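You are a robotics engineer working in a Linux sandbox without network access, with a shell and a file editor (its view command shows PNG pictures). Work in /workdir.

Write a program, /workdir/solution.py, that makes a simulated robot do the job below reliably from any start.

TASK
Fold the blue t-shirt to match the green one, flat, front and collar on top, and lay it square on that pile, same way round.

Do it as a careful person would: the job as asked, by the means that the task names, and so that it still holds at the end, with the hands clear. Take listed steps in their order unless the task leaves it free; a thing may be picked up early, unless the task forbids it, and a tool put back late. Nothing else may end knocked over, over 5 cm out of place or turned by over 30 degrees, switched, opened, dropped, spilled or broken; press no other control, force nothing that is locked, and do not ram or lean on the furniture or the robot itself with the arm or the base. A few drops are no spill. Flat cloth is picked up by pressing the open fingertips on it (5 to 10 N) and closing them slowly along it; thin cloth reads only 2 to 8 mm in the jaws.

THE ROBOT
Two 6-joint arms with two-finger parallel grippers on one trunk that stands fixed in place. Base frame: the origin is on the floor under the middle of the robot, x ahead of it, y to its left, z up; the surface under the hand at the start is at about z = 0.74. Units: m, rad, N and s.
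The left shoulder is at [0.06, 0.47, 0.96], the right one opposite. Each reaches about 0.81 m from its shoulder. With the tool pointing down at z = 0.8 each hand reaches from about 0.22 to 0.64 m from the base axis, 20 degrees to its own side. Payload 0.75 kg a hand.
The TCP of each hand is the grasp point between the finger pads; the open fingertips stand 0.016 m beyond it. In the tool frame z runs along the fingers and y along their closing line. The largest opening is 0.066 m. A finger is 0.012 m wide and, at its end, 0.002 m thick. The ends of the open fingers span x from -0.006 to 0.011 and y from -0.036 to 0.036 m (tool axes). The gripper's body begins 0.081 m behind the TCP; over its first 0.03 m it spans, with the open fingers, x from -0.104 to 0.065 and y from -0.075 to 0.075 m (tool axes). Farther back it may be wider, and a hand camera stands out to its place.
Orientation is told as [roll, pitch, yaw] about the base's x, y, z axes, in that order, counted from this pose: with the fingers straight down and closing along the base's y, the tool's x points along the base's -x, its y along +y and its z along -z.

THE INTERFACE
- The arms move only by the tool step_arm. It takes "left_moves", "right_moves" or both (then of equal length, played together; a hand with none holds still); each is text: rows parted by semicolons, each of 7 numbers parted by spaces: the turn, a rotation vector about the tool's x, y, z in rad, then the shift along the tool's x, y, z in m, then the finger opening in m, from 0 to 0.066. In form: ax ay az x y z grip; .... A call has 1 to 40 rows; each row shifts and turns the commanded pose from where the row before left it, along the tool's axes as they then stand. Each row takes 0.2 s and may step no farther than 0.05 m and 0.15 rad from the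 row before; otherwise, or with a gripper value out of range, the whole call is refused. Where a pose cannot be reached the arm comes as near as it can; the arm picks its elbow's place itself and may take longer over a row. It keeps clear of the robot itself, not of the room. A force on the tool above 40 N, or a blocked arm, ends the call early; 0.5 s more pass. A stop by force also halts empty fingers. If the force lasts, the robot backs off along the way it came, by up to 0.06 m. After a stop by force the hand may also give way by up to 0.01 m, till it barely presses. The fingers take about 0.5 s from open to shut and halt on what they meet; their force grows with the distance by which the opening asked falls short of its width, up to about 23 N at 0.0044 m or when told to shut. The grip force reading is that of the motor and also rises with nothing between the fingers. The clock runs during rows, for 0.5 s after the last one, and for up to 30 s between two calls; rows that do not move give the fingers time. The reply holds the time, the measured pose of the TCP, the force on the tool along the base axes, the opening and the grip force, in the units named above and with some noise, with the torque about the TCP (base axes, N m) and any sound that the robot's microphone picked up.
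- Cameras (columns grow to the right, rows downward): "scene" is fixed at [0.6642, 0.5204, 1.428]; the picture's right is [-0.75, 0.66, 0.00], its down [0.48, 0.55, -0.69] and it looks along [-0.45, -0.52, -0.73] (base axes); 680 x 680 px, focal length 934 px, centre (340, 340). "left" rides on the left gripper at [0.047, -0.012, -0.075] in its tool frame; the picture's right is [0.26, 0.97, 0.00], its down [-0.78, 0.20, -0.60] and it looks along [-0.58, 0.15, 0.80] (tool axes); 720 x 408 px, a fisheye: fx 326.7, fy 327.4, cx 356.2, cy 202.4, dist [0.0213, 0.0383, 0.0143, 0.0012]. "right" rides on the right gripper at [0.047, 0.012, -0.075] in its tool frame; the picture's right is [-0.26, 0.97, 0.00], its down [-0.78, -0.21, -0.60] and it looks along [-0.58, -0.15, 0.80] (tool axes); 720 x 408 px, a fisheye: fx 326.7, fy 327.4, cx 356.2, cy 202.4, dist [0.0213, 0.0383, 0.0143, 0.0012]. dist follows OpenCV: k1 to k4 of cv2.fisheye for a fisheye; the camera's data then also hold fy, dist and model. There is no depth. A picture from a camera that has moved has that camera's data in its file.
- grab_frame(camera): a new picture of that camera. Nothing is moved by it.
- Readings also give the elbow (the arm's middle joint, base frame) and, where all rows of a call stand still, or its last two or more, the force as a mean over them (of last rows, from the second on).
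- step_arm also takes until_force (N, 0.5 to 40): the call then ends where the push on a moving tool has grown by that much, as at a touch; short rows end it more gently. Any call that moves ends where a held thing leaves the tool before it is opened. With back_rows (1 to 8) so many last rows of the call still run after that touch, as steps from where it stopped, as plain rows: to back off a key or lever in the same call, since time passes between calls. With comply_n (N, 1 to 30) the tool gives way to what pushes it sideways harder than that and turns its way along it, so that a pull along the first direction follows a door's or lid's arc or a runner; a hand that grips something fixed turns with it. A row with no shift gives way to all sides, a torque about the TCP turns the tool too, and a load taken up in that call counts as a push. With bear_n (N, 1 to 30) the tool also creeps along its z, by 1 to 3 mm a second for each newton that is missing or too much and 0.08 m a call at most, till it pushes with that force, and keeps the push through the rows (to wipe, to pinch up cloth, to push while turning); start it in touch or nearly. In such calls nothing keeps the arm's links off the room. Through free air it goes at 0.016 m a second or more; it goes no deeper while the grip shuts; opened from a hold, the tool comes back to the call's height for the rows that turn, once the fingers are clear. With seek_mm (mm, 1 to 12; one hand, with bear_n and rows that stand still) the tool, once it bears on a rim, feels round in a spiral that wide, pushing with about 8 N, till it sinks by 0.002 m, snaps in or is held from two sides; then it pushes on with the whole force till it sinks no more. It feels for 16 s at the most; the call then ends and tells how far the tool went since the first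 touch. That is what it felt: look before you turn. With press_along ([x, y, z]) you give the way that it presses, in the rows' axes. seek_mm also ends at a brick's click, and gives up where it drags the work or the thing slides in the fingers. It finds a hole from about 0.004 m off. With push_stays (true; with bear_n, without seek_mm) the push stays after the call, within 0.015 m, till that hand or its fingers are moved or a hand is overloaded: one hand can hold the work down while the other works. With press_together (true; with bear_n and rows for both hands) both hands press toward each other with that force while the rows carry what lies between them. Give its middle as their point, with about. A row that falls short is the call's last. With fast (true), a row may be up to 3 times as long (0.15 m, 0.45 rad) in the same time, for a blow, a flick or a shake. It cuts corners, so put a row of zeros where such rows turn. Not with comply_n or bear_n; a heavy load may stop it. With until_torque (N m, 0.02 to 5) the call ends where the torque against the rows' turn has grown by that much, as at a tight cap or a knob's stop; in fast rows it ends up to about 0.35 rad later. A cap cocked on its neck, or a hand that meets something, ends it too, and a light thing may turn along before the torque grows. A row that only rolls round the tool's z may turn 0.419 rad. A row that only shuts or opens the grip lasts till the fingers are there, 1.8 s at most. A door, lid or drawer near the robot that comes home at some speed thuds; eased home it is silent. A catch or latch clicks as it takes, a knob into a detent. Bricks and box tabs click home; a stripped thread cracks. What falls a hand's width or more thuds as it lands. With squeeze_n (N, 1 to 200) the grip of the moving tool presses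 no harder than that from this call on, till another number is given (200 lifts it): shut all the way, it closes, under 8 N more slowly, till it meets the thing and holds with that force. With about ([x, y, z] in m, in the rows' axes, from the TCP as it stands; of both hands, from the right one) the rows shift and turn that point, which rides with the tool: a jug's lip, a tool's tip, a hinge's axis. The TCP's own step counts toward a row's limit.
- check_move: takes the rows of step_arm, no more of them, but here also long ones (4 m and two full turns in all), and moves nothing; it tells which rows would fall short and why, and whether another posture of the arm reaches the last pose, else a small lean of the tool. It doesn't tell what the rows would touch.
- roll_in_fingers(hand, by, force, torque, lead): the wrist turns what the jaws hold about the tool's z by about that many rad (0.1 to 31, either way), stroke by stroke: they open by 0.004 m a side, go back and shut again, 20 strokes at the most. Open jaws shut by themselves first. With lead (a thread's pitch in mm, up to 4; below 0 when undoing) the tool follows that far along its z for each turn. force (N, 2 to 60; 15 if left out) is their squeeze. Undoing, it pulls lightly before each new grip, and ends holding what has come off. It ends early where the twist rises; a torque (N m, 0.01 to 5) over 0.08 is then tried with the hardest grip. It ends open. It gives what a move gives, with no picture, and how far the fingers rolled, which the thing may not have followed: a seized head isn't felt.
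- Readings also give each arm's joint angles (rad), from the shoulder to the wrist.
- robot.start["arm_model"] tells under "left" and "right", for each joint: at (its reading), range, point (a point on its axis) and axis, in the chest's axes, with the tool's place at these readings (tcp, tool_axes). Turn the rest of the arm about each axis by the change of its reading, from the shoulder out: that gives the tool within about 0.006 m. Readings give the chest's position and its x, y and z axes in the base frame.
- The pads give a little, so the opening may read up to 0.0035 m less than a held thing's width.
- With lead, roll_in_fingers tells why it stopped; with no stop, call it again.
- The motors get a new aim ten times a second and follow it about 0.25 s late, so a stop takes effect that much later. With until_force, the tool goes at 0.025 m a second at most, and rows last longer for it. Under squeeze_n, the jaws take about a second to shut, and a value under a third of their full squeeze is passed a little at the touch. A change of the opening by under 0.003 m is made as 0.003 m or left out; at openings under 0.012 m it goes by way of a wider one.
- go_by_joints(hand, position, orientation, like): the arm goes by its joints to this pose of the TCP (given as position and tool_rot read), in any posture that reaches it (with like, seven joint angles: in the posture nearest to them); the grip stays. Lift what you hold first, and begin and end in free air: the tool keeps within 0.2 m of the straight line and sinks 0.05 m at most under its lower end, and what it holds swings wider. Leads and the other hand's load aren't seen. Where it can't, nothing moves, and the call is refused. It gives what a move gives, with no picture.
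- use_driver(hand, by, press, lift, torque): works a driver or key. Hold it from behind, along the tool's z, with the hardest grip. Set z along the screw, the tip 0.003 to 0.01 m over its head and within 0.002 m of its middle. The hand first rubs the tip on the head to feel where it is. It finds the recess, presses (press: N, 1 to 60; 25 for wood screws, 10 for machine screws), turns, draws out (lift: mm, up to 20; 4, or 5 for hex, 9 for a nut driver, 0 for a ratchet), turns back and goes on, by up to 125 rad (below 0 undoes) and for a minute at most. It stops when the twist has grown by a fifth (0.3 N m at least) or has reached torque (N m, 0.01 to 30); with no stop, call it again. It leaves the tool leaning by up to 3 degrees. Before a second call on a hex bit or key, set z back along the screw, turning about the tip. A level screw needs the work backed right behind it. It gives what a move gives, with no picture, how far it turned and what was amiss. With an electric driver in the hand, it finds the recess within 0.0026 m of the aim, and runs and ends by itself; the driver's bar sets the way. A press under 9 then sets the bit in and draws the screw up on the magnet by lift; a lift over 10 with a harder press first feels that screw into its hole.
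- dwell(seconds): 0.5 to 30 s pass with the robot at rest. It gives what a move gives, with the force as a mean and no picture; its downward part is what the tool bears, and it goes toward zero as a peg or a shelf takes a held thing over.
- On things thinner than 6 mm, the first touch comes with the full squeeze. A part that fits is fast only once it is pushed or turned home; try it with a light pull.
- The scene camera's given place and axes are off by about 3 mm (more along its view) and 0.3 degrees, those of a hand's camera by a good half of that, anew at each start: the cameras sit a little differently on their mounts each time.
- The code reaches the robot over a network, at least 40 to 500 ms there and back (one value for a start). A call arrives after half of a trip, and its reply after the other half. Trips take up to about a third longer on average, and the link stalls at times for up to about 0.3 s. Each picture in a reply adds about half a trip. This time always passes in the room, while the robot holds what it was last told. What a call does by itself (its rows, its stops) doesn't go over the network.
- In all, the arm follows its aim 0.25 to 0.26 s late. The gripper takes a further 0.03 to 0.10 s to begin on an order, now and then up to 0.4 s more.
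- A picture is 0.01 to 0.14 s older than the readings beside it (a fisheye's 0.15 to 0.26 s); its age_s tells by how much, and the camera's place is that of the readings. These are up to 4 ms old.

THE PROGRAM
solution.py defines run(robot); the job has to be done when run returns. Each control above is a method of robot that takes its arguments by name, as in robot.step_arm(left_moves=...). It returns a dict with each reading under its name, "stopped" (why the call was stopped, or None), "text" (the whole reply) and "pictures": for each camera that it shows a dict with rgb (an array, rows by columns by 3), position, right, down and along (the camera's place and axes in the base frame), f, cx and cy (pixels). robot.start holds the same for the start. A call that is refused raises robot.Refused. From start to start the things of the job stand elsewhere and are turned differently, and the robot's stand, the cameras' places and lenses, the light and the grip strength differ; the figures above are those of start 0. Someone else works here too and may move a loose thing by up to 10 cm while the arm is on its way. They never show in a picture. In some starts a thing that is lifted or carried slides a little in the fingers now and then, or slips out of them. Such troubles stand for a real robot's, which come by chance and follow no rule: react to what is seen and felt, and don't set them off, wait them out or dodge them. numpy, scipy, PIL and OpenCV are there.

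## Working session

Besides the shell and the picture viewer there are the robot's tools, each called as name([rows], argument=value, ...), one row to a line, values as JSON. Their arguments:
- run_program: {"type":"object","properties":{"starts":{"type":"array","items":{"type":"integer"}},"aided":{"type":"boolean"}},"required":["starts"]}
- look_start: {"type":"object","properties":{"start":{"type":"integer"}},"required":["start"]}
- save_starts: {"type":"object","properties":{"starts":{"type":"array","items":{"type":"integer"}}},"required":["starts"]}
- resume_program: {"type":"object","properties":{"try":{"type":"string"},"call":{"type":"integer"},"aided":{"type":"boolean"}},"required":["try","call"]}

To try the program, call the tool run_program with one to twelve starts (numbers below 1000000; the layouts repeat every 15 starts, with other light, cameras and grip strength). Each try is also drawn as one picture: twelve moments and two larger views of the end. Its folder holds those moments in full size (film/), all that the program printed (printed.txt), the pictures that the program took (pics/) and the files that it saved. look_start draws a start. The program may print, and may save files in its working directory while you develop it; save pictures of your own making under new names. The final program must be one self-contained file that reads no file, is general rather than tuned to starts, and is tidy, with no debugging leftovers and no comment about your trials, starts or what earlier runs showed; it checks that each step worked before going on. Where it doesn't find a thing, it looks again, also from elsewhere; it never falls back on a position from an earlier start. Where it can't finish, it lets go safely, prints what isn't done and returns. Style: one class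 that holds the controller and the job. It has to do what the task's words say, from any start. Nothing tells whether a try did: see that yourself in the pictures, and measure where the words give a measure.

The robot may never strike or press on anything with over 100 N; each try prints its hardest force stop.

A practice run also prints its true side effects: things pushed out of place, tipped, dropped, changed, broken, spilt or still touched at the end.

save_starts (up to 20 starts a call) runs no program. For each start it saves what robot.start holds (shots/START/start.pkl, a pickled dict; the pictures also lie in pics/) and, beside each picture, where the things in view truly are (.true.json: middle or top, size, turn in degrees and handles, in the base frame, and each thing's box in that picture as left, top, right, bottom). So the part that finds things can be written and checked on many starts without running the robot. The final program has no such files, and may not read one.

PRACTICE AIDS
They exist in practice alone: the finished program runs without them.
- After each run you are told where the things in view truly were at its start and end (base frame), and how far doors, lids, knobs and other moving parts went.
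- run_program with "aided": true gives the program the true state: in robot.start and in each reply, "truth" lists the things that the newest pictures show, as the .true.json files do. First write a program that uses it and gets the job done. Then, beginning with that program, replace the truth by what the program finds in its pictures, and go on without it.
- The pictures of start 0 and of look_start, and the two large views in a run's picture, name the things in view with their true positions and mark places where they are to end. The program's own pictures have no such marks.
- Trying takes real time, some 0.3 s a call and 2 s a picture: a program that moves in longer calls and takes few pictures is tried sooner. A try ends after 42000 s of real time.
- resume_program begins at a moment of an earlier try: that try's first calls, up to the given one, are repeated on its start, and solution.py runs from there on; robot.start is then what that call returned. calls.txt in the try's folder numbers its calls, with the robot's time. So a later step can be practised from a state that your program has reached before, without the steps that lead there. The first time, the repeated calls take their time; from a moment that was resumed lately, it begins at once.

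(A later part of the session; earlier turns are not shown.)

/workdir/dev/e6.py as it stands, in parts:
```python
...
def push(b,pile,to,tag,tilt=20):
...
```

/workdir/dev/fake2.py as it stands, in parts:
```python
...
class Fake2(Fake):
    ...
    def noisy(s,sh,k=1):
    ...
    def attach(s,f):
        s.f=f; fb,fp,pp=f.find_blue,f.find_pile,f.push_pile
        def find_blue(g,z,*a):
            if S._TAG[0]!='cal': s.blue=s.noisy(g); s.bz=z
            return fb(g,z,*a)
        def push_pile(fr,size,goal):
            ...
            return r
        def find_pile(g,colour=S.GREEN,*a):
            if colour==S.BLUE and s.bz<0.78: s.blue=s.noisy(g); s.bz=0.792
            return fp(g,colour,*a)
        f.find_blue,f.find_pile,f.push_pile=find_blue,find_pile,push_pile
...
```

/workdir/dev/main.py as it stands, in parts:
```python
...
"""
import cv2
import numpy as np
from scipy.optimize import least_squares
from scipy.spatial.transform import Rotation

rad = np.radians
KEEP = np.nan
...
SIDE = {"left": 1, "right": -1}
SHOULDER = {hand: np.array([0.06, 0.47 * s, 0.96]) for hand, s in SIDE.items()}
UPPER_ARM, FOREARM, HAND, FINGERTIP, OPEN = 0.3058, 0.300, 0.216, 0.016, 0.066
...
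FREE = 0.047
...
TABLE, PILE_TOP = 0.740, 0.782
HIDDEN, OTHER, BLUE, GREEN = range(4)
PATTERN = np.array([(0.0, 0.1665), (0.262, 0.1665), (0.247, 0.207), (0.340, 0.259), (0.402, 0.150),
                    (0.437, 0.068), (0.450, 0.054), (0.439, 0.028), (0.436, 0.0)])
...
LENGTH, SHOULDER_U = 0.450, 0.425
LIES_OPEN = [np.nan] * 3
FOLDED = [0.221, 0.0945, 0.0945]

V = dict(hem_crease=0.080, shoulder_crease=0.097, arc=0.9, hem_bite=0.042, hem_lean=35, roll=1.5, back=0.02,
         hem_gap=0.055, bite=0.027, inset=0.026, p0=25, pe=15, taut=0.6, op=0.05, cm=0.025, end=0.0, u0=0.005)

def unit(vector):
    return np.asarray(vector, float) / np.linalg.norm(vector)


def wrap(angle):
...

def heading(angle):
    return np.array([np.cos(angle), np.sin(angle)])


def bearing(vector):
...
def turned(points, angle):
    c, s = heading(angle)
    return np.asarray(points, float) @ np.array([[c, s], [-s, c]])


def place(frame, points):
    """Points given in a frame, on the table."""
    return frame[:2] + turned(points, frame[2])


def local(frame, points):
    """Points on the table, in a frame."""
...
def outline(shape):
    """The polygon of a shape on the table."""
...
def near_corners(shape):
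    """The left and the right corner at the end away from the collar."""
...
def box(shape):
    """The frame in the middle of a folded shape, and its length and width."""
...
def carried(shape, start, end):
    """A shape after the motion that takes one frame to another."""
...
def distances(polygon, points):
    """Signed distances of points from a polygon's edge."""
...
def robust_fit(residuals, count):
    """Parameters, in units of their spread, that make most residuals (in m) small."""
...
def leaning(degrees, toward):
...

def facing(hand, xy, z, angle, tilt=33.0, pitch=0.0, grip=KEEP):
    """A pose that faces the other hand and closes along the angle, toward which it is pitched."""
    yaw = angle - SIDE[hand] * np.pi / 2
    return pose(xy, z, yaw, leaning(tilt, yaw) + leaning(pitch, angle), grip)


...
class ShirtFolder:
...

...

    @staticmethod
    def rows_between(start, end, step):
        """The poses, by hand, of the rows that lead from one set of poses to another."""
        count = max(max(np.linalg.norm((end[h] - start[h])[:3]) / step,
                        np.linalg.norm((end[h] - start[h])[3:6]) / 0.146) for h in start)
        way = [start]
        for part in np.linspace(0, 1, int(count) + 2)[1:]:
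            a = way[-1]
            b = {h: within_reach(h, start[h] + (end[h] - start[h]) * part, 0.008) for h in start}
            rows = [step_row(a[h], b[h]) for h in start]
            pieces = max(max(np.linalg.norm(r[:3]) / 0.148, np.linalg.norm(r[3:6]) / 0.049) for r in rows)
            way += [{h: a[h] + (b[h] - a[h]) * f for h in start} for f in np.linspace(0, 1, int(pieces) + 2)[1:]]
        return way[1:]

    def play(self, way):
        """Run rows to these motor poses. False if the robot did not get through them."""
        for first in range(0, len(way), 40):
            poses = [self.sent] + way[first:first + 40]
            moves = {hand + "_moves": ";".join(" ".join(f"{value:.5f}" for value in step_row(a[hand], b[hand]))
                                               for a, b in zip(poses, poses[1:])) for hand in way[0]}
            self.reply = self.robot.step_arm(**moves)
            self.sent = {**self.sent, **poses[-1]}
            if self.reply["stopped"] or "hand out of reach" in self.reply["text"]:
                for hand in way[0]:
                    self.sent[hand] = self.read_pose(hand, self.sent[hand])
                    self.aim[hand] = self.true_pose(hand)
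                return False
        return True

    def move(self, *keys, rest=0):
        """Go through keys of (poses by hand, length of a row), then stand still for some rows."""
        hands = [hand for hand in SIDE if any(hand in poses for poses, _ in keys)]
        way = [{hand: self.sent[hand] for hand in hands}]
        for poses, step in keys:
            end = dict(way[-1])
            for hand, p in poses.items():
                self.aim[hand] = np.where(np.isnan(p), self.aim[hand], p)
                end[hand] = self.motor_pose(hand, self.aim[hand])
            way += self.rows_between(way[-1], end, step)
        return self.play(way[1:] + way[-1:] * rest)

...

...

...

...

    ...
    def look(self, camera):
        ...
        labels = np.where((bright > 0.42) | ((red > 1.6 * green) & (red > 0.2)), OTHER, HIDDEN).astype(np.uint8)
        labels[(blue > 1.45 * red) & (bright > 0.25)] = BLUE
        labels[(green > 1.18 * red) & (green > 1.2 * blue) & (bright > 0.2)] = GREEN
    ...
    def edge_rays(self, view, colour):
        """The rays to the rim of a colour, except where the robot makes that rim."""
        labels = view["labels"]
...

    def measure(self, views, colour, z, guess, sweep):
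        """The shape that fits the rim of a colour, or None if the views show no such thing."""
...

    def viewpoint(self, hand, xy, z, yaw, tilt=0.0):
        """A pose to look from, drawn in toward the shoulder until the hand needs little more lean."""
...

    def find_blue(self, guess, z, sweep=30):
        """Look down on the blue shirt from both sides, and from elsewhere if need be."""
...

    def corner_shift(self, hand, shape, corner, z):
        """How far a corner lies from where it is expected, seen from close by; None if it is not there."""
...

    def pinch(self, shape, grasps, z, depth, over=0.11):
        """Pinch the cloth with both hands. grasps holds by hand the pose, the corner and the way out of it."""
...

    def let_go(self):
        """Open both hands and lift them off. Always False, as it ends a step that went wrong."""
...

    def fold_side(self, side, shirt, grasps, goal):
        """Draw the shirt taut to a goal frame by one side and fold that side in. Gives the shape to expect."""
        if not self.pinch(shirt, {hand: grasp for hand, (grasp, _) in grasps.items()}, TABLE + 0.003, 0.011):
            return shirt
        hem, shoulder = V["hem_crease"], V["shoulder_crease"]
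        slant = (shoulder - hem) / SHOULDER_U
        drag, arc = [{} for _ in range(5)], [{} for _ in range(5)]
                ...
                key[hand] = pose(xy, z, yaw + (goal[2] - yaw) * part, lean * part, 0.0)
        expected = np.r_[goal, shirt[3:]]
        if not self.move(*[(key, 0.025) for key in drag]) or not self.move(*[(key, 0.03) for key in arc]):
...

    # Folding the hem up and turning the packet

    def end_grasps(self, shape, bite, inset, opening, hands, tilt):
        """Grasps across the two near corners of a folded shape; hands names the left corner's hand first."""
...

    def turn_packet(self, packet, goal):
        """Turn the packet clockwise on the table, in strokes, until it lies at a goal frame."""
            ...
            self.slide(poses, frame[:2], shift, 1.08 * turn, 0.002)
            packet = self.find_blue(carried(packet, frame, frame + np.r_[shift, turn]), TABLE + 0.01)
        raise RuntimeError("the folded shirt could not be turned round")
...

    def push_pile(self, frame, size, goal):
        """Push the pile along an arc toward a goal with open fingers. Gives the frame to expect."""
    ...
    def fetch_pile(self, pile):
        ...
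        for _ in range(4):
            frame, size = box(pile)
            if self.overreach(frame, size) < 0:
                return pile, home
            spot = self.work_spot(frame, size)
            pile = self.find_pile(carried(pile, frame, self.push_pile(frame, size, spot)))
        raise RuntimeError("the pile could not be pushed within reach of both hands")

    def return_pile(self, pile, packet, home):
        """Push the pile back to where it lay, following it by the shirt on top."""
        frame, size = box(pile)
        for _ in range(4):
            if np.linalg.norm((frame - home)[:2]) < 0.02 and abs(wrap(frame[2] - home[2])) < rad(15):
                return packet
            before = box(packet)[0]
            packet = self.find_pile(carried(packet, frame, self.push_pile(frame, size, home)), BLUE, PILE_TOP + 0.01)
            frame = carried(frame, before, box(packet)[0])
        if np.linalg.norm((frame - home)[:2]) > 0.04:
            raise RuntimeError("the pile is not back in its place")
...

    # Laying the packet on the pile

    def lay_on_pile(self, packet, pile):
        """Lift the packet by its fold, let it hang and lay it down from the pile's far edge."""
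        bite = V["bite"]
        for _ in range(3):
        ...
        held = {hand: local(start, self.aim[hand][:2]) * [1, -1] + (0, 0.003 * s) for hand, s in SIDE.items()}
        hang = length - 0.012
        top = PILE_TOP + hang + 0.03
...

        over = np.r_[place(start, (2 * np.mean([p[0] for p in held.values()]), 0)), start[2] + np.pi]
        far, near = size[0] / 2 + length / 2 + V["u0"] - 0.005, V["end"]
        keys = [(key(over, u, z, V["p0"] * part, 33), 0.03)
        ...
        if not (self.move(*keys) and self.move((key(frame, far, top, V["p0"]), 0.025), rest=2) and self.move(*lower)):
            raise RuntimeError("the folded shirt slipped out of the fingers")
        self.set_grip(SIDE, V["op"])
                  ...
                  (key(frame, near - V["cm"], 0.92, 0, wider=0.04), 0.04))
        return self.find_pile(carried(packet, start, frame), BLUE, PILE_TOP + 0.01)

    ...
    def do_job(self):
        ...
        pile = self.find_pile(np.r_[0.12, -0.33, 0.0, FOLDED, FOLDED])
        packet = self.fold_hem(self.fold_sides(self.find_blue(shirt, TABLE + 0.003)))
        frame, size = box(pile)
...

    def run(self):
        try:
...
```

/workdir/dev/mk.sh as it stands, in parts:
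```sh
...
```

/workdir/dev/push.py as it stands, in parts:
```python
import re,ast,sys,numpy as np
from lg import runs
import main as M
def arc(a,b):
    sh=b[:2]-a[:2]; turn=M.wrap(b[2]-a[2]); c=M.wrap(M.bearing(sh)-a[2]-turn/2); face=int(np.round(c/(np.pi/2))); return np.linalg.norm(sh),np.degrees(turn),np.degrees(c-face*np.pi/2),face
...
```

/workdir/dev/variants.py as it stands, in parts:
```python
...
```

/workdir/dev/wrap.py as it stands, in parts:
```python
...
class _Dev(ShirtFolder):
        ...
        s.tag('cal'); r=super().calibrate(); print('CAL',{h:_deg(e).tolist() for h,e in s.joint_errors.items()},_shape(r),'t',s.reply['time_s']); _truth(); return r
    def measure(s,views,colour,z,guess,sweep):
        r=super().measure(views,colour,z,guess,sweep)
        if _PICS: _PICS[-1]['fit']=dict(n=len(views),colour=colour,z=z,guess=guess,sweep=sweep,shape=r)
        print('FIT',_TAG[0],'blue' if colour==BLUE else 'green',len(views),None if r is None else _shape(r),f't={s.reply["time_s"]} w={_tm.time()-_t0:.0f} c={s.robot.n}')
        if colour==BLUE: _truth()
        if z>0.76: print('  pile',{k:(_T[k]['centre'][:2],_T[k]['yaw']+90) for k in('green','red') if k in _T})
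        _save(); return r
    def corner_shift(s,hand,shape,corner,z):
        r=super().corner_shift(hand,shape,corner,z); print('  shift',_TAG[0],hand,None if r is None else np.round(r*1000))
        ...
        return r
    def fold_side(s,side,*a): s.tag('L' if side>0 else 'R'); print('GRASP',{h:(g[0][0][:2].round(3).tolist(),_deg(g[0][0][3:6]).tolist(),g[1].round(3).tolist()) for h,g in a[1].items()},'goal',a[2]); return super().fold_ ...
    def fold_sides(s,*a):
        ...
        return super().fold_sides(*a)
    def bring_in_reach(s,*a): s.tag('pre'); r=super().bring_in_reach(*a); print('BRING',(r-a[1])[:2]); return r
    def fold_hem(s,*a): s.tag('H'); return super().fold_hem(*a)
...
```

```bash
cd /workdir/dev; cp main.py main15.py; cat > /tmp/edit.py <<'E'
import re
s=open('main.py').read()
def rep(a,b,n=1):
    global s
    assert s.count(a)==n,(s.count(a),a)
    s=s.replace(a,b)
def between(a,b,new):
    global s
    i=s.index(a); j=s.index(b,i); s=s[:i]+new+s[j:]

rep('import cv2\n','import re\n\nimport cv2\n')
rep('from scipy.spatial.transform import Rotation\n','from scipy.spatial.transform import Rotation\nfrom scipy.stats import qmc\n')
between('V = dict(','\n\ndef unit','''V = dict(first=(-0.013, 0.003), second=(-0.005, -0.004), arc=0.9, hem_bite=0.042, hem_lean=35, roll=1.5, back=0.02, gx=0.283,
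         hem_gap=0.055, hem_pitch=-15, splay=15, bite=0.030, inset=0.026, p0=25, pe=15, taut=0.5, op=0.05, cm=0.025, end=0.008, u0=0.013)
''')
rep('''def heading(angle):
    return np.array([np.cos(angle), np.sin(angle)])
''','''def heading(angle):
    return np.stack([np.cos(angle), np.sin(angle)], -1)
''')
rep('''    c, s = heading(angle)
    return np.asarray(points, float) @ np.array([[c, s], [-s, c]])
''','''    points = np.asarray(points, float)
    return points[..., :1] * heading(angle) + points[..., 1:] * heading(angle + np.pi / 2)
''')
rep('return frame[:2] + turned(points, frame[2])','return frame[..., :2] + turned(points, frame[..., 2])')
rep('''def facing(hand, xy, z, angle, tilt=33.0, pitch=0.0, grip=KEEP):
    """A pose that faces the other hand and closes along the angle, toward which it is pitched."""
    yaw = angle - SIDE[hand] * np.pi / 2
''','''def facing(hand, xy, z, angle, tilt=33.0, pitch=0.0, splay=0.0, grip=KEEP):
    """A pose that faces the other hand and closes along the angle, toward which it is pitched."""
    yaw = angle - SIDE[hand] * rad(90 + splay)
''')

between('    def play(self, way):','    def move(self','''    def play(self, way):
        """Run rows to these motor poses, passing over a few that fall short. False if the arms were held up."""
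        hands, shortfalls = list(way[0]), 0
        while way:
            poses, way = [self.sent] + way[:40], way[40:]
            moves = {hand + "_moves": ";".join(" ".join(f"{value:.5f}" for value in step_row(a[hand], b[hand]))
                                               for a, b in zip(poses, poses[1:])) for hand in hands}
            self.reply = self.robot.step_arm(**moves)
            self.sent = {**self.sent, **poses[-1]}
            short = re.search(r"hand out of reach.*?row (\\d+)", self.reply["text"])
            if not (short or self.reply["stopped"]):
                continue
            here = {hand: self.read_pose(hand, self.sent[hand]) for hand in hands}
            self.sent.update(here)
            shortfalls += 1
            if self.reply["stopped"] or shortfalls > 6:
                self.aim.update({hand: self.true_pose(hand) for hand in hands})
                return False
            way = poses[int(short[1]) + 1:] + way
            way[:1] = self.rows_between(here, way[0], 0.02) if way else []
        return True

''')
rep('''        labels[(blue > 1.45 * red)''','''        labels[(red > 1.9 * blue) & (green > 1.3 * blue) & (green > 0.3)] = HIDDEN
        labels[(blue > 1.45 * red)''')
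rep('"""The rays to the rim of a colour, except where the robot makes that rim."""','"""The rays to the rim of a colour, except where the robot or the print makes that rim."""')

between('    def measure(self','    def viewpoint','''    def measure(self, views, colour, z, guess, sweep, give=0.015):
        """The shape that best fits the rim of a colour, its creases giving a little, and the share that it fits."""
        shape = self.search(views, colour, z, guess, sweep)
        rim = self.edge_points(views, colour, z)
        points = rim[np.abs(distances(outline(shape), rim)) < 0.06]
        if len(points) < 60:
            return shape, 0.0
        middle = np.r_[outline(shape).mean(0), 0.0]

        def varied(x):
            cut = shape + np.r_[0, 0, 0, give * x[3:]]
            return carried(cut, middle, middle + x[:3] * [0.03, 0.03, rad(6)])

        shape = varied(robust_fit(lambda x: distances(outline(varied(x)), points), 9))
        gaps = np.abs(distances(outline(shape), rim))
        return shape, (gaps[gaps < 0.2] < 0.012).mean()

''')
between('    def find_blue(self','    def corner_shift','''    def find_blue(self, z, *guesses):
        """Look down on the blue shirt from both sides, and from elsewhere if need be, for the shape that fits it."""
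        polygon = outline(guesses[0])
        middle = (polygon.min(0) + polygon.max(0)) / 2
        spread = max(0.155, 0.4 * np.ptp(polygon[:, 1]))
        views = []
        for height, wider in ((1.03, 0.0), (1.10, 0.08), (1.00, 0.04)):
            self.move(self.lifted(), ({hand: self.viewpoint(hand, middle + [0, s * (spread + wider)], height, -s * np.pi / 2)
                                       for hand, s in SIDE.items()}, FREE), rest=2)
            views += [self.look(hand) for hand in SIDE]
            shape, share = max((self.measure(views, BLUE, z, guess, 30) for guess in guesses), key=lambda fit: fit[1])
            if share > 0.6:
                return shape
        raise RuntimeError("the blue shirt does not lie as it should")

    def find_pile(self, guess, colour=GREEN, give=0.015):
        """Look down on the pile's top shirt with the right hand, and from elsewhere if need be."""
        self.move(self.lifted(), ({"left": self.parked("left")}, FREE))
        middle, views = box(guess)[0][:2], []
        for shift in ((-0.11, 0.0), (-0.03, 0.0), (-0.07, 0.12), (-0.07, -0.12)):
            self.move(({"right": self.viewpoint("right", middle + shift, 1.04, 0.0, -8)}, FREE), rest=2)
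            views.append(self.look("right"))
            if len(views) > 1:
                shape, share = self.measure(views, colour, RIM_ON_PILE[colour], guess, 40, give)
                if share > 0.6:
                    return shape
        raise RuntimeError("the pile cannot be made out")

''')
rep('PATTERN = np.array([(0.0','RIM_ON_PILE = {GREEN: PILE_TOP - 0.016, BLUE: PILE_TOP + 0.010}\nPATTERN = np.array([(0.0')

between('    def pinch(self','    def let_go','''    def pinch(self, shape, grasps, z, depth, over=0.11, back=0.0, seen_again=False):
        """Pinch the cloth with both hands. grasps holds by hand the pose, the corner and the way out of it.

        Each hand first checks on its corner, from as far back as is asked.
        """
        def hover(hand, height):
            p = grasps[hand][0]
            lean = p[4:6] - leaning(450 * back, p[3])
            return pose(p[:2] + shifts[hand] - back * heading(p[3]), TABLE + height, p[3], lean, OPEN)

        shifts = {hand: np.zeros(2) for hand in grasps}
        self.move(self.lifted(TABLE + over), ({hand: hover(hand, over) for hand in shifts}, FREE))
        for attempt in range(3):
            self.move(({hand: hover(hand, 0.05 + back / 3) for hand in shifts}, 0.03), rest=2)
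            presses = {}
            for hand in shifts:
                p, corner, out = grasps[hand]
                moved = np.r_[shape[:2] + shifts[hand], shape[2:]]
                shift = self.corner_shift(hand, moved, corner + shifts[hand], z)
                if shift is not None:
                    shifts[hand] = shifts[hand] + shift
                elif not seen_again:
                    return self.let_go()
                xy = p[:2] + shifts[hand] - 0.004 * unit(p[:2] - SHOULDER[hand][:2]) - 0.004 * attempt * out
                lean = p[4:6] - rad(V["roll"] + 2 * attempt) * out
                presses[hand] = pose(xy, TABLE - depth - 0.002 * attempt, p[3], lean, p[6])
            self.move(({hand: np.r_[p[:2], TABLE + 0.035 + back / 2, p[3:]] for hand, p in presses.items()}, 0.008 + back / 5),
                      ({hand: pose(z=TABLE + 0.01) for hand in presses}, 0.015), (presses, 0.012))
            self.set_grip(presses, 0.0)
            shifts = {hand: shift for hand, shift in shifts.items() if not self.holds(hand)}
            if not shifts:
                return True
            self.move(({hand: pose(z=TABLE + 0.05) for hand in shifts}, 0.03))
        return self.let_go()

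''')

rep('''    def fold_side(self, side, shirt, grasps, goal):
        """Draw the shirt taut to a goal frame by one side and fold that side in. Gives the shape to expect."""
        if not self.pinch(shirt, {hand: grasp for hand, (grasp, _) in grasps.items()}, TABLE + 0.003, 0.011):
            return shirt
        hem, shoulder = V["hem_crease"], V["shoulder_crease"]
''','''    def fold_side(self, side, shirt, grasps, goal, hem, shoulder):
        """Draw the shirt taut to a goal frame by one side and fold that side in, with its crease at these |v|."""
''')
between('        expected = np.r_[goal, shirt[3:]]','    # Folding the hem up','''        unfolded = np.r_[goal, shirt[3:]]
        folded = unfolded.copy()
        folded[CREASE[side]] = 0.0, hem, shoulder
        if self.move(*[(key, 0.025) for key in drag]) and self.move(*[(key, 0.03) for key in arc]):
            self.set_grip(SIDE, 0.03)
            inward = heading(goal[2] - side * np.pi / 2)
            self.move(({hand: pose(self.aim[hand][:2] + V["back"] * inward, self.aim[hand][2] + 0.025) for hand in SIDE}, 0.02))
        else:
            self.move(({hand: np.r_[p[:2], TABLE + 0.03, p[3:]] for hand, p in drag[-1].items()}, 0.03))
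            self.let_go()
        return self.find_blue(TABLE + 0.005, folded, unfolded)

    def fold_sides(self, shirt, width):
        """Fold both sides in to a width. The shoulders are kept narrow, as they spread when the packet hangs."""
        first = -1 if shirt[1] > 0 else 1
        for side, y, angle, creases in ((first, 0.005, 6, V["first"]), (-first, 0.025, 0, V["second"])):
            hem, shoulder = width / 2 + np.array(creases)
            if side != first:
                hem += np.clip(width / 2 - 0.007 - shirt[CREASE[first]][1], -0.012, 0.012) / 2
                shoulder += np.clip(width / 2 - 0.009 - shirt[CREASE[first]][2], -0.012, 0.012) / 2
            for attempt in range(5):
                grasps = self.side_grasps(side, shirt)
                if grasps is None:
                    shirt = self.find_blue(TABLE + 0.005, self.bring_in_reach(side, shirt))
                elif self.pinch(shirt, {hand: grasp for hand, (grasp, _) in grasps.items()}, TABLE + 0.003, 0.011,
                                seen_again=attempt > 1):
                    goal = np.array([V["gx"], side * max(y, side * shirt[1] + 0.022), side * rad(angle)])
                    shirt = self.fold_side(side, shirt, grasps, goal, hem, shoulder)
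                else:
                    shirt = self.find_blue(TABLE + 0.005, shirt)
                if not np.isnan(shirt[CREASE[side]]).any():
                    break
            else:
                raise RuntimeError("a side of the shirt could not be folded in")
        return shirt

''')
rep('LIES_OPEN = [np.nan] * 3\n','CREASE = {1: slice(3, 6), -1: slice(6, 9)}\nLIES_OPEN = [np.nan] * 3\n')

between('    def end_grasps(self','    def turn_packet','''    def pinch_end(self, shape, bite, inset, tilt, splay, z, over):
        """Pinch a folded shape across its near corners. Gives the shape and, by hand, the place held in its box."""
        for attempt in range(3):
            frame, grasps = box(shape)[0], {}
            ahead = np.sign(np.cos(frame[2]))
            for (hand, s), corner in zip(SIDE.items(), near_corners(shape)[::int(ahead)]):
                out = -heading(frame[2] - s * rad(splay))
                xy = corner + turned((bite, -s * ahead * inset), frame[2]) + (bite / 2 + 0.007) * out
                p = facing(hand, xy, TABLE, bearing(ahead * heading(frame[2])), tilt, 0.0, splay, bite + 0.014)
                grasps[hand] = p, corner, out
            if self.pinch(shape, grasps, z, 0.003, over, back=0.04, seen_again=attempt > 0):
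                held = {hand: local(frame, p[:2]) for hand, (p, _, _) in grasps.items()}
                wider = np.linalg.norm((self.aim["left"] - self.aim["right"])[:2]) - np.linalg.norm(held["left"] - held["right"])
                return shape, {hand: held[hand] + (0, s * ahead * wider / 2) for hand, s in SIDE.items()}
            shape = self.find_blue(z - 0.002, shape)
        raise RuntimeError("the end of the folded shirt could not be pinched")

    def fold_hem(self, strip):
        """Lift the hem, which draws the collar nearer, and lay it just short of the shoulders."""
        end = 0.279 - V["hem_gap"]
        way = [(0.0, 0.04, 0), (-0.015, 0.10, 0), (-0.045, 0.175, 0), (end - 0.252, 0.168, 0), (end - 0.18, 0.168, 0.3),
               (end - 0.099, 0.129, 0.6), (end - 0.036, 0.076, 0.9), (end, 0.04, 1)]
        for _ in range(3):
            strip, _ = self.pinch_end(strip, 0.034, 0.024, 36, V["splay"], TABLE + 0.008, 0.11)
            angle = box(strip)[0][2]
            keys = [({hand: facing(hand, self.aim[hand][:2] + turned((u, 0.003 * s), angle), TABLE + z, angle, 36,
                                   V["hem_pitch"] * part, V["splay"] * (1 - part))
                      for hand, s in SIDE.items()}, 0.025 if u < 0 else 0.035) for u, z, part in way]
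            if self.move(*keys[:3], rest=1) and self.move(*keys[3:]):
                self.set_grip(SIDE, 0.03)
                self.move(({hand: pose(self.aim[hand][:2] + turned((0.02, 0.02 * s), angle), self.aim[hand][2] + 0.04)
                            for hand, s in SIDE.items()}, 0.02))
            else:
                self.move(*keys[1::-1])
                self.let_go()
            cuts = [(FOLDED[0], strip[CREASE[side]][1:].mean(), strip[CREASE[side]][2]) for side in (1, -1)]
            packet = np.r_[strip[:2] - 0.12 * heading(angle), strip[2], np.ravel(cuts)]
            strip = self.find_blue(TABLE + 0.01, packet, strip)
            if box(strip)[1][0] < 0.6 * LENGTH:
                return strip
        raise RuntimeError("the hem could not be folded up")

''')
rep('packet = self.find_blue(carried(packet, frame, frame + np.r_[shift, turn]), TABLE + 0.01)','packet = self.find_blue(TABLE + 0.01, carried(packet, frame, frame + np.r_[shift, turn]), packet)')

between('    @staticmethod\n    def overreach','    # Laying the packet','''    @staticmethod
    def overreach(frames, size):
        """By how much a pile lies beyond where both hands can lay a shirt on it."""
        far, near = (np.linalg.norm(place(frames, (u, 0.07)) - SHOULDER["left"][:2], axis=-1)
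                     for u in (size[0] / 2 + 0.018, 0.038 - size[0] / 2))
        return np.maximum.reduce([far - 0.758, near - 0.695, (0.355 - frames[..., 0]) / 3])

    @staticmethod
    def pushed(frames, pushes, part=1.0):
        """Where the pile lies after a part of a push, which is [face, length, turn, slant] along an arc."""
        face, length, turn, slant = np.moveaxis(pushes, -1, 0)
        course = frames[..., 2] + face + slant + part * turn / 2
        shift = (part * length * np.sinc(part * turn / (2 * np.pi)))[..., None] * heading(course)
        return frames + np.concatenate([shift, (part * turn + 0 * course)[..., None]], -1)

    @staticmethod
    def pusher(frames, size, pushes, gap, tilt):
        """The right hand's pose for a push: so far off the face's middle that the pile turns as wanted."""
        face, length, turn, slant = np.moveaxis(pushes, -1, 0)
        depth = np.abs(heading(face)) @ size / 2
        yaw = wrap(frames[..., 2] + face)[..., None]
        offset = -(0.0064 * turn / length + depth * np.sin(slant)) / np.cos(slant)
        xy = frames[..., :2] + turned(np.stack([-depth - gap, offset], -1), yaw[..., 0])
        return np.concatenate([xy, TABLE + 0.008 + 0 * yaw, yaw, leaning(tilt, yaw[..., 0]), OPEN + 0 * yaw], -1)

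    def effort(self, frames, size, pushes):
        """A cost for pushes that grows with their length and bend, and steeply where the hand cannot follow."""
        cost = 0.008 + pushes[..., 1:] ** [1, 2, 2] @ [0.05, 0.01, 0.1]
        for at, gap in ((frames, 0.04), (self.pushed(frames, pushes), 0.0)):
            poses = [self.pusher(at, size, pushes, gap, tilt) for tilt in (0, 35)]
            cramped = 0.275 + 0.06 * np.maximum(np.cos(poses[0][..., 3]), 0) - poses[0][..., 0]
            cost = cost + 3 * np.maximum(np.maximum(np.minimum(*(strain("right", p) for p in poses)), cramped), 0)
        return cost

    def plan_push(self, frame, size, cost):
        """The first of the one or two pushes that leave the pile where it costs least, and that frame."""
        face, length, bend, slant = qmc.Halton(4, scramble=False).random(12000).T
        face, length = np.floor(4 * face) * np.pi / 2, 0.015 + 0.3 * length
        turn = (2 * bend - 1) * np.minimum(length * np.where(np.abs(np.sin(face)) > 0.5, 6.5, 4.0), 0.9)
        pushes = np.stack([face, length, turn, rad(13 * slant - 5)], -1)
        ends, efforts, few = self.pushed(frame, pushes), self.effort(frame, size, pushes), pushes[:400]
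        later = self.pushed(ends[:400, None], few)
        costs = np.r_[efforts + cost(ends),
                      (efforts[:400, None] + self.effort(ends[:400, None], size, few) + cost(later)).ravel()]
        best = costs.argmin()
        return np.vstack([pushes, few.repeat(400, 0)])[best], np.vstack([ends, *later])[best]

    def plan_fetch(self, frame, size):
        """The push toward a frame at which both hands reach the pile with room beside it, and that frame."""
        def cost(ends):
            edge = np.maximum(*(place(ends, size / 2 * [u, 1])[..., 1] for u in (-1, 1)))
            return (5 * np.maximum(self.overreach(ends, size) + 0.011, 0) + np.maximum(ends[..., 0] - 0.46, 0)
                    + 0.3 * edge + 0.3 * (ends[..., 2] - rad(9)) ** 2)

        return self.plan_push(frame, size, cost)

    def push_pile(self, frame, size, push):
        """Push the pile with the right hand's open fingers. Gives the frame to expect."""
        def key(part, gap, rise, step):
            tilts = np.arange(-4, 41, 2)
            options = np.array([self.pusher(self.pushed(frame, push, part), size, push, gap, tilt) for tilt in tilts])
            p = options[np.argmin(np.maximum(strain("right", options), 0) + 0.0005 * np.abs(tilts - 20))]
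            return {"right": p + [0, 0, rise, 0, 0, 0, 0]}, step

        if self.move(self.lifted(0.92), ({"left": self.parked("left")}, FREE),
                     key(0, 0.04, 0.15, FREE), key(0, 0.04, 0.04, 0.04), key(0, 0.04, -0.003, 0.02)):
            self.move(*[key(part, 0.005, 0.0, 0.02) for part in np.linspace(0, 1, int(push[1] / 0.018) + 2)])
        self.move(key(1, 0.03, 0.004, 0.02), key(1, 0.04, 0.15, 0.04))
        return self.pushed(frame, push)

    def fetch_pile(self, pile):
        """Push the pile until both hands reach it. Gives its shape."""
        for _ in range(4):
            frame, size = box(pile)
            if self.overreach(frame, size) < 0:
                break
            pile = self.find_pile(carried(pile, frame, self.push_pile(frame, size, self.plan_fetch(frame, size)[0])))
        return pile

    def return_pile(self, pile, home, top, colour):
        """Push the pile back to where it lay, following it by the shirt on top."""
        def distance(ends):
            return np.linalg.norm((ends - home) * [1, 1, 0.07], axis=-1)

        frame, size = box(pile)
        for _ in range(4):
            if distance(frame) < 0.025:
                break
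            before, expected = box(top)[0], self.push_pile(frame, size, self.plan_push(frame, size, distance)[0])
            top = self.find_pile(carried(top, frame, expected), colour, give=0.0)
            frame = carried(frame, before, box(top)[0])
        if distance(frame) > 0.035:
            raise RuntimeError("the pile is not back in its place")

''')

between('        bite = V["bite"]','        hang = length','''        packet, held = self.pinch_end(packet, V["bite"], V["inset"], 33, 0, TABLE + 0.011, 0.14)
        (start, (length, _)), (frame, size) = box(packet), box(pile)
        held = {hand: held[hand] * [1, -1] + (0, 0.003 * s) for hand, s in SIDE.items()}
''')
rep('''        over = np.r_[place(start, (2 * np.mean([p[0] for p in held.values()]), 0)), start[2] + np.pi]
''','''        middle = sum(held.values()) / 2
        over = np.r_[(self.aim["left"] + self.aim["right"])[:2] / 2 + turned(middle, start[2]), start[2] + np.pi]
''')
rep('''        return self.find_pile(carried(packet, start, frame), BLUE, PILE_TOP + 0.01)''','''        return self.find_pile(carried(packet, start, frame), BLUE)''')
between('        packet = self.fold_hem(self.fold_sides','    def run(self):','''        frame, size = box(pile)
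        packet = self.fold_hem(self.fold_sides(self.find_blue(TABLE + 0.003, shirt), size[1]))
        edge = place(self.plan_fetch(frame, size)[1], size / 2 * [[-1, 1], [1, 1]])
        beside = max(0.08, np.interp(0.47, *edge.T) + 0.185, edge[:, 1].max() + 0.125)
        packet = self.turn_packet(packet, np.array([0.37, beside, np.pi]))
        pile = self.find_pile(pile)
        home = box(pile)[0]
        pile = top = self.fetch_pile(pile)
        colour = GREEN
        try:
            if self.overreach(*box(pile)) > 0.01:
                raise RuntimeError("the pile could not be pushed within reach of both hands")
            top, colour = self.lay_on_pile(packet, pile), BLUE
        finally:
            self.return_pile(pile, home, top, colour)

''')
rep('''            raise RuntimeError("the folded shirt slipped out of the fingers")''','''            self.move(({hand: pose(z=PILE_TOP + 0.06) for hand in SIDE}, 0.03))
            self.let_go()
            raise RuntimeError("the folded shirt slipped out of the fingers")''')
open('main.py','w').write(s)

s=open('wrap.py').read()
rep('''def measure(s,views,colour,z,guess,sweep):
        r=super().measure(views,colour,z,guess,sweep)
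        if _PICS: _PICS[-1]['fit']=dict(n=len(views),colour=colour,z=z,guess=guess,sweep=sweep,shape=r)
        print('FIT',_TAG[0],'blue' if colour==BLUE else 'green',len(views),None if r is None else _shape(r),''','''def measure(s,views,colour,z,guess,sweep,*a):
        r,share=super().measure(views,colour,z,guess,sweep,*a)
        if _PICS and _PICS[-1].get('fit',{}).get('share',-1)>=share: print('  other',round(share,2)); return r,share
        if _FAKE and share<0.6: return r,share
        if _PICS: _PICS[-1]['fit']=dict(n=len(views),colour=colour,z=z,guess=guess,sweep=sweep,shape=r,share=share)
        print('FIT',_TAG[0],'blue' if colour==BLUE else 'green',len(views),round(share,2),_shape(r),''')
rep("_save(); return r\n    def corner_shift","_save(); return r,share\n    def corner_shift")
rep("""    def fold_side(s,side,*a): s.tag('L' if side>0 else 'R'); print(""","""    def side_grasps(s,side,*a):
        if _TAG[0]!='pre' or not s.bringing: s.tag('L' if side>0 else 'R')
        return super().side_grasps(side,*a)
    bringing=False
    def fold_side(s,side,*a): print('CREASE',side,np.round(a[3:],3)); print(""")
rep("s.tag('pre'); r=super().bring_in_reach(*a);","s.tag('pre'); s.bringing=True; r=super().bring_in_reach(*a); s.bringing=False;")
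between("    def push_pile(s","    def lay_on_pile","""    def push_pile(s,frame,size,push): s.tag('P'); r=super().push_pile(frame,size,push); print('PUSH',frame[:2],_deg(frame[2]),'goal',r[:2],_deg(r[2]),'expect',r[:2],_deg(r[2])); print('  push',_deg(push[0]),push[1].round(3),_deg(push[2:])); return r
""")
open('wrap.py','w').write(s)

s=open('fake2.py').read()
rep('''        def find_blue(g,z,*a):
            if S._TAG[0]!='cal': s.blue=s.noisy(g); s.bz=z
            return fb(g,z,*a)''','''        def find_blue(z,g,*a):
            if S._TAG[0]!='cal': s.blue=s.noisy(g); s.bz=z
            return fb(z,g,*a)''')
rep('def find_pile(g,colour=S.GREEN,*a):','def find_pile(g,colour=S.GREEN,*a,**k):')
rep('return fp(g,colour,*a)','return fp(g,colour,*a,**k)')
open('fake2.py','w').write(s)
E
python /tmp/edit.py && echo 'VARIANTS={}' > variants.py && ./mk.sh && python fake2.py 0 1 2 3 4 5 6 7 8 9 10 11 12 13 14 2>&1 | grep -v "hands 0.03[6-9]\|hands 0.04" | cut -c1-200; grep -E "=====|PUSH|push|Not done|TURN|Trace|Error|BRING" log.txt | cut -c1-150
```

```text
/workdir/solution.py:181: RuntimeWarning: invalid value encountered in arccos
  rise = np.arctan2(wrist[..., 2:], radius) + sign * np.arccos((a * a + span ** 2 - b * b) / (2 * a * span))
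!! 0 t=67.3 hands 0.034 [0.578 0.032 0.938] [0.358 0.003 0.943]
0 time 214 cpu 6
!! 1 t=161.6 reach right [ 0.72  -0.418  0.916] 0.01 [  5.  51.  41.  -1.  61. 175.]
!! 1 t=174.8 reach right [ 0.548 -0.458  0.766] 0.019 [   2.   56.   58.   -0.   85. -175.]
!! 1 t=192.0 reach right [ 0.438 -0.49   0.915] 0.022 [  -3.   22.   90.   -1.   87. -175.]
!! 1 t=196.5 platform right [ 0.197 -0.512  0.763]
1 time 222 cpu 6
!! 2 t=67.9 hands 0.033 [0.575 0.005 0.937] [0.351 0.009 0.942]
!! 2 t=136.6 reach right [ 0.578 -0.379  0.916] 0.025 [  9.  49.  41.   2. 101. 175.]
!! 2 t=165.0 reach right [ 0.248 -0.256  0.922] 0.031 [ 45.   4. 115.   6.  78. 175.]
!! 2 t=167.7 platform right [ 0.202 -0.279  0.763]
2 time 194 cpu 5
!! 3 t=243.0 reach right [ 0.509 -0.352  0.761] 0.006 [ 16.  51.  69.  -3.  79. 175.]
3 time 256 cpu 7
!! 4 t=156.5 reach right [ 0.238 -0.203  0.919] 0.013 [ 54.  11. 105.   4.  82. 175.]
!! 4 t=159.0 platform right [ 0.208 -0.229  0.762]
4 time 185 cpu 5
!! 5 t=76.2 hands 0.034 [ 0.354 -0.002  0.934] [ 0.579 -0.023  0.937]
!! 5 t=147.2 reach right [ 0.464 -0.522  0.763] 0.005 [ -4.  42.  89.  -7.  69. 175.]
!! 5 t=156.9 reach right [ 0.427 -0.541  0.762] 0.019 [  -8.   37.   98.   -6.   64. -175.]
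!! 5 t=185.5 reach right [ 0.264 -0.473  0.762] 0.032 [  2.  19. 138.  -4.  43. 175.]
!! 5 t=186.5 platform right [ 0.169 -0.462  0.762]
5 time 213 cpu 6
!! 6 t=143.7 reach right [ 0.617 -0.327  0.928] 0.004 [ 15.  45.  45.  -1.  84. 175.]
!! 6 t=164.4 reach right [ 0.342 -0.379  0.916] 0.032 [ 19.   8. 111.  -1.  80. 175.]
6 time 166 cpu 6
!! 7 t=154.7 reach right [ 0.517 -0.392  0.767] 0.009 [  8.  50.  70.   4.  79. 175.]
!! 7 t=171.5 reach right [ 0.402 -0.39   0.879] 0.003 [ 13.  20. 101.   0.  78. 175.]
7 time 173 cpu 6
!! 8 t=144.9 reach right [ 0.552 -0.322  0.931] 0.01 [ 17.  42.  50.   0.  97. 175.]
!! 8 t=164.2 reach right [ 0.321 -0.307  0.916] 0.019 [ 34.   9. 109.  -3.  80. 175.]
8 time 166 cpu 5
!! 9 t=67.1 hands 0.032 [0.575 0.016 0.937] [ 0.348 -0.006  0.938]
!! 9 t=135.0 reach right [ 0.581 -0.295  0.921] 0.026 [ 17.  46.  45.   3.  91. 175.]
9 time 156 cpu 5
!! 10 t=76.8 hands 0.028 [0.569 0.034 0.932] [0.357 0.011 0.944]
!! 10 t=143.9 reach right [ 0.555 -0.235  0.938] 0.025 [ 25.  42.  49.   2.  88. 175.]
!! 10 t=163.6 reach right [ 0.285 -0.283  0.917] 0.017 [ 40.   8. 111.   0.  81. 175.]
10 time 165 cpu 6
11 time 200 cpu 5
!! 12 t=67.7 hands 0.034 [0.576 0.043 0.961] [ 0.37  -0.017  0.945]
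12 time 233 cpu 7
!! 13 t=145.1 reach right [ 0.536 -0.237  0.933] 0.008 [ 25.  41.  52.   2.  90. 175.]
13 time 161 cpu 6
!! 14 t=75.0 hands 0.031 [0.57  0.012 0.924] [0.359 0.014 0.947]
!! 14 t=175.6 reach right [ 0.402 -0.328  0.763] 0.01 [ 19.  34. 103.   8.  58. 175.]
!! 14 t=192.2 reach right [ 0.352 -0.341  0.92 ] 0.004 [ 22.   9. 108.   3.  78. 175.]
14 time 194 cpu 6
===== 0 {'left': [0.1, -0.1, 0.3, 0.3, -0.7, 1.1], 'right': [1.2, 0.4, -0.3, -3.2, -0.8, 0.1]} [ 0.293  0.207 -0.156] [ 0.499 -0.256  0.122]
TURN goal [0.37  0.137 3.142]
PUSH [ 0.501 -0.257] 7.0 goal [ 0.475 -0.201] 28.7 expect [ 0.475 -0.201] 28.7
  push 90.0 0.062 [21.7  7.1]
PUSH [ 0.469 -0.205] 29.4 goal [ 0.454 -0.162] 12.6 expect [ 0.454 -0.162] 12.6
  push 90.0 0.045 [-16.8  -1.9]
PUSH [ 0.449 -0.163] 12.2 goal [ 0.488 -0.264] 16.2 expect [ 0.488 -0.264] 16.2
  push 270.0 0.108 [4.  7.1]
===== 1 {'left': [0.3, 0.3, 0.1, -3.3, 1.2, 1.3], 'right': [-0.5, 0.2, 0.1, 0.7, 0.0, 1.6]} [0.299 0.064 0.201] [ 0.572 -0.359 -0.384]
BRING [-0.02  0.  ]
TURN goal [0.37  0.121 3.142]
PUSH [ 0.575 -0.36 ] -21.9 goal [ 0.558 -0.436] 5.7 expect [ 0.558 -0.436] 5.7
  push 270.0 0.08 [27.6 -4.7]
PUSH [ 0.571 -0.445] 4.7 goal [ 0.264 -0.483] -5.1 expect [ 0.264 -0.483] -5.1
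  push 180.0 0.309 [-9.8  7.2]
PUSH [ 0.274 -0.478] -3.5 goal [-0.015 -0.377] -48.2 expect [-0.015 -0.377] -48.2
  push 180.0 0.315 [-44.7   6.6]
Not done: the pile cannot be made out
===== 2 {'left': [0.2, -0.2, -0.2, -6.1, 2.3, 3.4], 'right': [-0.3, 0.3, 0.1, -1.4, 1.3, -0.9]} [ 0.302  0.157 -0.318] [ 0.411 -0.404  0.14 ]
TURN goal [0.37  0.08  3.142]
PUSH [ 0.414 -0.404] 7.9 goal [ 0.131 -0.351] -43.5 expect [ 0.131 -0.351] -43.5
  push 180.0 0.298 [-51.4   7. ]
PUSH [ 0.12  -0.364] 31.6 goal [ 0.007 -0.476] 44.8 expect [ 0.007 -0.476] 44.8
  push 180.0 0.159 [13.2  6.4]
Not done: the pile cannot be made out
===== 3 {'left': [1.8, -1.0, 0.2, -1.4, -0.6, -0.6], 'right': [-1.8, -0.1, -0.3, 8.3, 0.3, -1.1]} [ 0.204  0.199 -0.066] [ 0.457 -0.265 -0.384]
BRING [0.06 0.  ]
TURN goal [0.37  0.098 3.142]
PUSH [ 0.459 -0.266] -22.0 goal [ 0.418 -0.257] -13.1 expect [ 0.418 -0.257] -13.1
  push 180.0 0.043 [8.9 5.1]
PUSH [ 0.412 -0.259] -11.2 goal [ 0.411 -0.197] 8.7 expect [ 0.411 -0.197] 8.7
  push 90.0 0.063 [19.9  2.4]
PUSH [ 0.414 -0.197] 10.3 goal [ 0.44  -0.363] -7.8 expect [ 0.44  -0.363] -7.8
  push 270.0 0.168 [-18.1   7.7]
PUSH [ 0.43  -0.362] -6.4 goal [ 0.209 -0.411] 21.4 expect [ 0.209 -0.411] 21.4
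  push 180.0 0.229 [27.8  5.2]
Traceback (most recent call last):
  File "/workdir/dev/fake2.py", line 40, in push_pile
  File "/workdir/solution.py", line 954, in push_pile
    def push_pile(s,frame,size,push): s.tag('P'); r=super().push_pile(frame,size,push); print('PUSH',frame[:2],_deg(frame[2]),'goal',r[:2],_deg(r[2]),
  File "/workdir/solution.py", line 784, in push_pile
ValueError: Found zero norm quaternions in `quat`.
===== 4 {'left': [-0.6, -0.1, 0.7, 1.6, -2.1, -0.0], 'right': [-0.6, 0.1, -0.6, 0.6, 0.3, 4.7]} [0.255 0.093 0.219] [ 0.378 -0.325 -0.157]
TURN goal [0.37  0.08  3.142]
PUSH [ 0.381 -0.325] -9.0 goal [ 0.124 -0.278] -26.7 expect [ 0.124 -0.278] -26.7
  push 180.0 0.263 [-17.7   7.5]
PUSH [ 0.125 -0.321] 40.2 goal [ 0.034 -0.432] 58.5 expect [ 0.034 -0.432] 58.5
  push 180.0 0.145 [18.3  1.4]
Not done: the pile cannot be made out
===== 5 {'left': [-0.7, -0.5, -0.1, 1.1, 1.5, 0.3], 'right': [-0.5, -0.3, 0.3, 4.1, 0.4, -3.7]} [ 0.196 -0.046 -0.068] [ 0.44  -0.46   0.541]
BRING [0.06 0.  ]
TURN goal [0.37  0.08  3.142]
PUSH [ 0.443 -0.46 ] 31.1 goal [ 0.249 -0.499] -14.9 expect [ 0.249 -0.499] -14.9
  push 180.0 0.204 [-46.    3.2]
PUSH [ 0.24  -0.497] -15.2 goal [-0.032 -0.551] 26.5 expect [-0.032 -0.551] 26.5
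  push 180.0 0.283 [41.7  5.7]
Not done: the pile cannot be made out
===== 6 {'left': [0.9, 0.7, -1.0, -0.3, 1.3, 4.1], 'right': [0.6, 0.6, 0.1, 1.4, 0.2, -3.2]} [0.21  0.118 0.039] [ 0.468 -0.355  0.244]
BRING [0.04 0.  ]
TURN goal [0.37  0.08  3.142]
PUSH [ 0.471 -0.355] 14.1 goal [ 0.19  -0.437] 16.1 expect [ 0.19  -0.437] 16.1
  push 180.0 0.293 [2.1 1.1]
Traceback (most recent call last):
  File "/workdir/dev/fake2.py", line 40, in push_pile
  File "/workdir/solution.py", line 954, in push_pile
    def push_pile(s,frame,size,push): s.tag('P'); r=super().push_pile(frame,size,push); print('PUSH',frame[:2],_deg(frame[2]),'goal',r[:2],_deg(r[2]),
  File "/workdir/solution.py", line 786, in push_pile
    self.move(*[key(part, 0.005, 0.0, 0.02) for part in np.linspace(0, 1, int(push[1] / 0.018) + 2)])
ValueError: cannot convert float NaN to integer
===== 7 {'left': [0.0, 0.1, -0.1, -2.2, -0.6, -3.0], 'right': [0.1, 0.5, -0.2, -1.6, 0.6, 1.1]} [ 0.2    0.08  -0.081] [ 0.467 -0.42  -0.209]
BRING [0.08 0.  ]
TURN goal [0.37  0.08  3.142]
PUSH [ 0.47  -0.421] -11.8 goal [ 0.254 -0.426] 19.1 expect [ 0.254 -0.426] 19.1
  push 180.0 0.219 [30.9 -2.1]
Traceback (most recent call last):
  File "/workdir/dev/fake2.py", line 40, in push_pile
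  File "/workdir/solution.py", line 954, in push_pile
    def push_pile(s,frame,size,push): s.tag('P'); r=super().push_pile(frame,size,push); print('PUSH',frame[:2],_deg(frame[2]),'goal',r[:2],_deg(r[2]),
  File "/workdir/solution.py", line 786, in push_pile
    self.move(*[key(part, 0.005, 0.0, 0.02) for part in np.linspace(0, 1, int(push[1] / 0.018) + 2)])
ValueError: cannot convert float NaN to integer
===== 8 {'left': [-1.6, -0.5, -0.5, -0.9, -3.0, -0.6], 'right': [-0.9, 0.4, 0.4, 3.5, 1.0, -0.2]} [0.285 0.176 0.075] [ 0.4   -0.335  0.035]
BRING [-0.04  0.  ]
TURN goal [0.37  0.08  3.142]
PUSH [ 0.403 -0.335] 2.2 goal [ 0.194 -0.393] 33.0 expect [ 0.194 -0.393] 33.0
  push 180.0 0.219 [30.9 -2.1]
Traceback (most recent call last):
  File "/workdir/dev/fake2.py", line 40, in push_pile
  File "/workdir/solution.py", line 954, in push_pile
    def push_pile(s,frame,size,push): s.tag('P'); r=super().push_pile(frame,size,push); print('PUSH',frame[:2],_deg(frame[2]),'goal',r[:2],_deg(r[2]),
  File "/workdir/solution.py", line 786, in push_pile
    self.move(*[key(part, 0.005, 0.0, 0.02) for part in np.linspace(0, 1, int(push[1] / 0.018) + 2)])
ValueError: cannot convert float NaN to integer
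===== 9 {'left': [-0.7, 0.1, -0.7, 1.6, 1.5, -1.4], 'right': [0.4, 0.1, -0.2, -2.2, -2.6, 4.2]} [ 0.281  0.175 -0.002] [ 0.441 -0.314  0.052]
TURN goal [0.37  0.08  3.142]
PUSH [ 0.444 -0.314] 3.0 goal [ 0.236 -0.375] 33.9 expect [ 0.236 -0.375] 33.9
  push 180.0 0.219 [30.9 -2.1]
Traceback (most recent call last):
  File "/workdir/dev/fake2.py", line 40, in push_pile
  File "/workdir/solution.py", line 954, in push_pile
    def push_pile(s,frame,size,push): s.tag('P'); r=super().push_pile(frame,size,push); print('PUSH',frame[:2],_deg(frame[2]),'goal',r[:2],_deg(r[2]),
  File "/workdir/solution.py", line 786, in push_pile
    self.move(*[key(part, 0.005, 0.0, 0.02) for part in np.linspace(0, 1, int(push[1] / 0.018) + 2)])
ValueError: cannot convert float NaN to integer
===== 10 {'left': [-1.0, -0.3, -0.3, 0.7, -0.3, 0.4], 'right': [0.8, 0.3, 0.2, -1.1, -1.0, -2.4]} [ 0.231  0.235 -0.288] [ 0.421 -0.257  0.017]
BRING [0.06 0.  ]
TURN goal [0.37  0.08  3.142]
PUSH [ 0.424 -0.257] 1.0 goal [ 0.178 -0.385] 42.6 expect [ 0.178 -0.385] 42.6
  push 180.0 0.283 [41.7  5.7]
Traceback (most recent call last):
  File "/workdir/dev/fake2.py", line 40, in push_pile
  File "/workdir/solution.py", line 954, in push_pile
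    def push_pile(s,frame,size,push): s.tag('P'); r=super().push_pile(frame,size,push); print('PUSH',frame[:2],_deg(frame[2]),'goal',r[:2],_deg(r[2]),
  File "/workdir/solution.py", line 786, in push_pile
    self.move(*[key(part, 0.005, 0.0, 0.02) for part in np.linspace(0, 1, int(push[1] / 0.018) + 2)])
ValueError: cannot convert float NaN to integer
===== 11 {'left': [0.0, 0.5, 0.5, -1.3, -0.4, -1.6], 'right': [0.5, -0.0, 0.3, -4.6, 2.0, -0.3]} [ 0.253  0.158 -0.174] [ 0.454 -0.301 -0.332]
TURN goal [0.37  0.087 3.142]
PUSH [ 0.457 -0.301] -19.2 goal [ 0.447 -0.187] 14.8 expect [ 0.447 -0.187] 14.8
  push 90.0 0.117 [34.1  7.3]
PUSH [ 0.439 -0.198] 15.2 goal [ 0.455 -0.3  ] -14.0 expect [ 0.455 -0.3  ] -14.0
  push 270.0 0.104 [-29.2   7.8]
===== 12 {'left': [-0.0, 0.4, 0.3, 1.8, 2.1, -3.6], 'right': [-0.6, -0.5, -0.0, 2.5, -0.0, 1.5]} [0.272 0.09  0.098] [ 0.514 -0.313 -0.035]
TURN goal [0.37  0.112 3.142]
PUSH [ 0.517 -0.314] -2.1 goal [ 0.527 -0.392] 25.4 expect [ 0.527 -0.392] 25.4
  push 270.0 0.08 [27.6 -4.7]
PUSH [ 0.522 -0.388] 21.9 goal [ 0.436 -0.193] 13.9 expect [ 0.436 -0.193] 13.9
  push 90.0 0.214 [-8.   5.8]
PUSH [ 0.441 -0.196] 12.7 goal [ 0.542 -0.41 ] 31.6 expect [ 0.542 -0.41 ] 31.6
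  push 270.0 0.238 [18.9  3.1]
PUSH [ 0.544 -0.413] 31.8 goal [ 0.513 -0.315] -1.2 expect [ 0.513 -0.315] -1.2
  push 90.0 0.104 [-33.1   2.1]
===== 13 {'left': [1.6, -1.2, 0.4, 0.2, 1.7, 1.2], 'right': [1.6, 0.0, -0.2, 1.5, 0.6, -1.1]} [ 0.237  0.24  -0.123] [ 0.394 -0.259  0.105]
BRING [0.04 0.  ]
TURN goal [0.37  0.08  3.142]
PUSH [ 0.396 -0.26 ] 5.8 goal [ 0.192 -0.384] 43.5 expect [ 0.192 -0.384] 43.5
  push 180.0 0.243 [37.7  6.6]
Traceback (most recent call last):
  File "/workdir/dev/fake2.py", line 40, in push_pile
  File "/workdir/solution.py", line 954, in push_pile
    def push_pile(s,frame,size,push): s.tag('P'); r=super().push_pile(frame,size,push); print('PUSH',frame[:2],_deg(frame[2]),'goal',r[:2],_deg(r[2]),
  File "/workdir/solution.py", line 784, in push_pile
ValueError: Found zero norm quaternions in `quat`.
===== 14 {'left': [0.6, -0.4, -0.6, -7.3, -0.5, 3.7], 'right': [0.0, 0.2, 0.4, -2.2, 3.4, -2.6]} [0.204 0.054 0.017] [ 0.456 -0.423 -0.262]
BRING [0.06 0.  ]
TURN goal [0.37  0.08  3.142]
PUSH [ 0.459 -0.423] -15.0 goal [ 0.392 -0.397] -25.4 expect [ 0.392 -0.397] -25.4
  push 180.0 0.072 [-10.4  -1.3]
PUSH [ 0.396 -0.396] -27.6 goal [ 0.196 -0.401] 18.3 expect [ 0.196 -0.401] 18.3
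  push 180.0 0.206 [45.9  6.1]
Traceback (most recent call last):
  File "/workdir/dev/fake2.py", line 40, in push_pile
  File "/workdir/solution.py", line 954, in push_pile
    def push_pile(s,frame,size,push): s.tag('P'); r=super().push_pile(frame,size,push); print('PUSH',frame[:2],_deg(frame[2]),'goal',r[:2],_deg(r[2]),
  File "/workdir/solution.py", line 786, in push_pile
    self.move(*[key(part, 0.005, 0.0, 0.02) for part in np.linspace(0, 1, int(push[1] / 0.018) + 2)])
ValueError: cannot convert float NaN to integer
```

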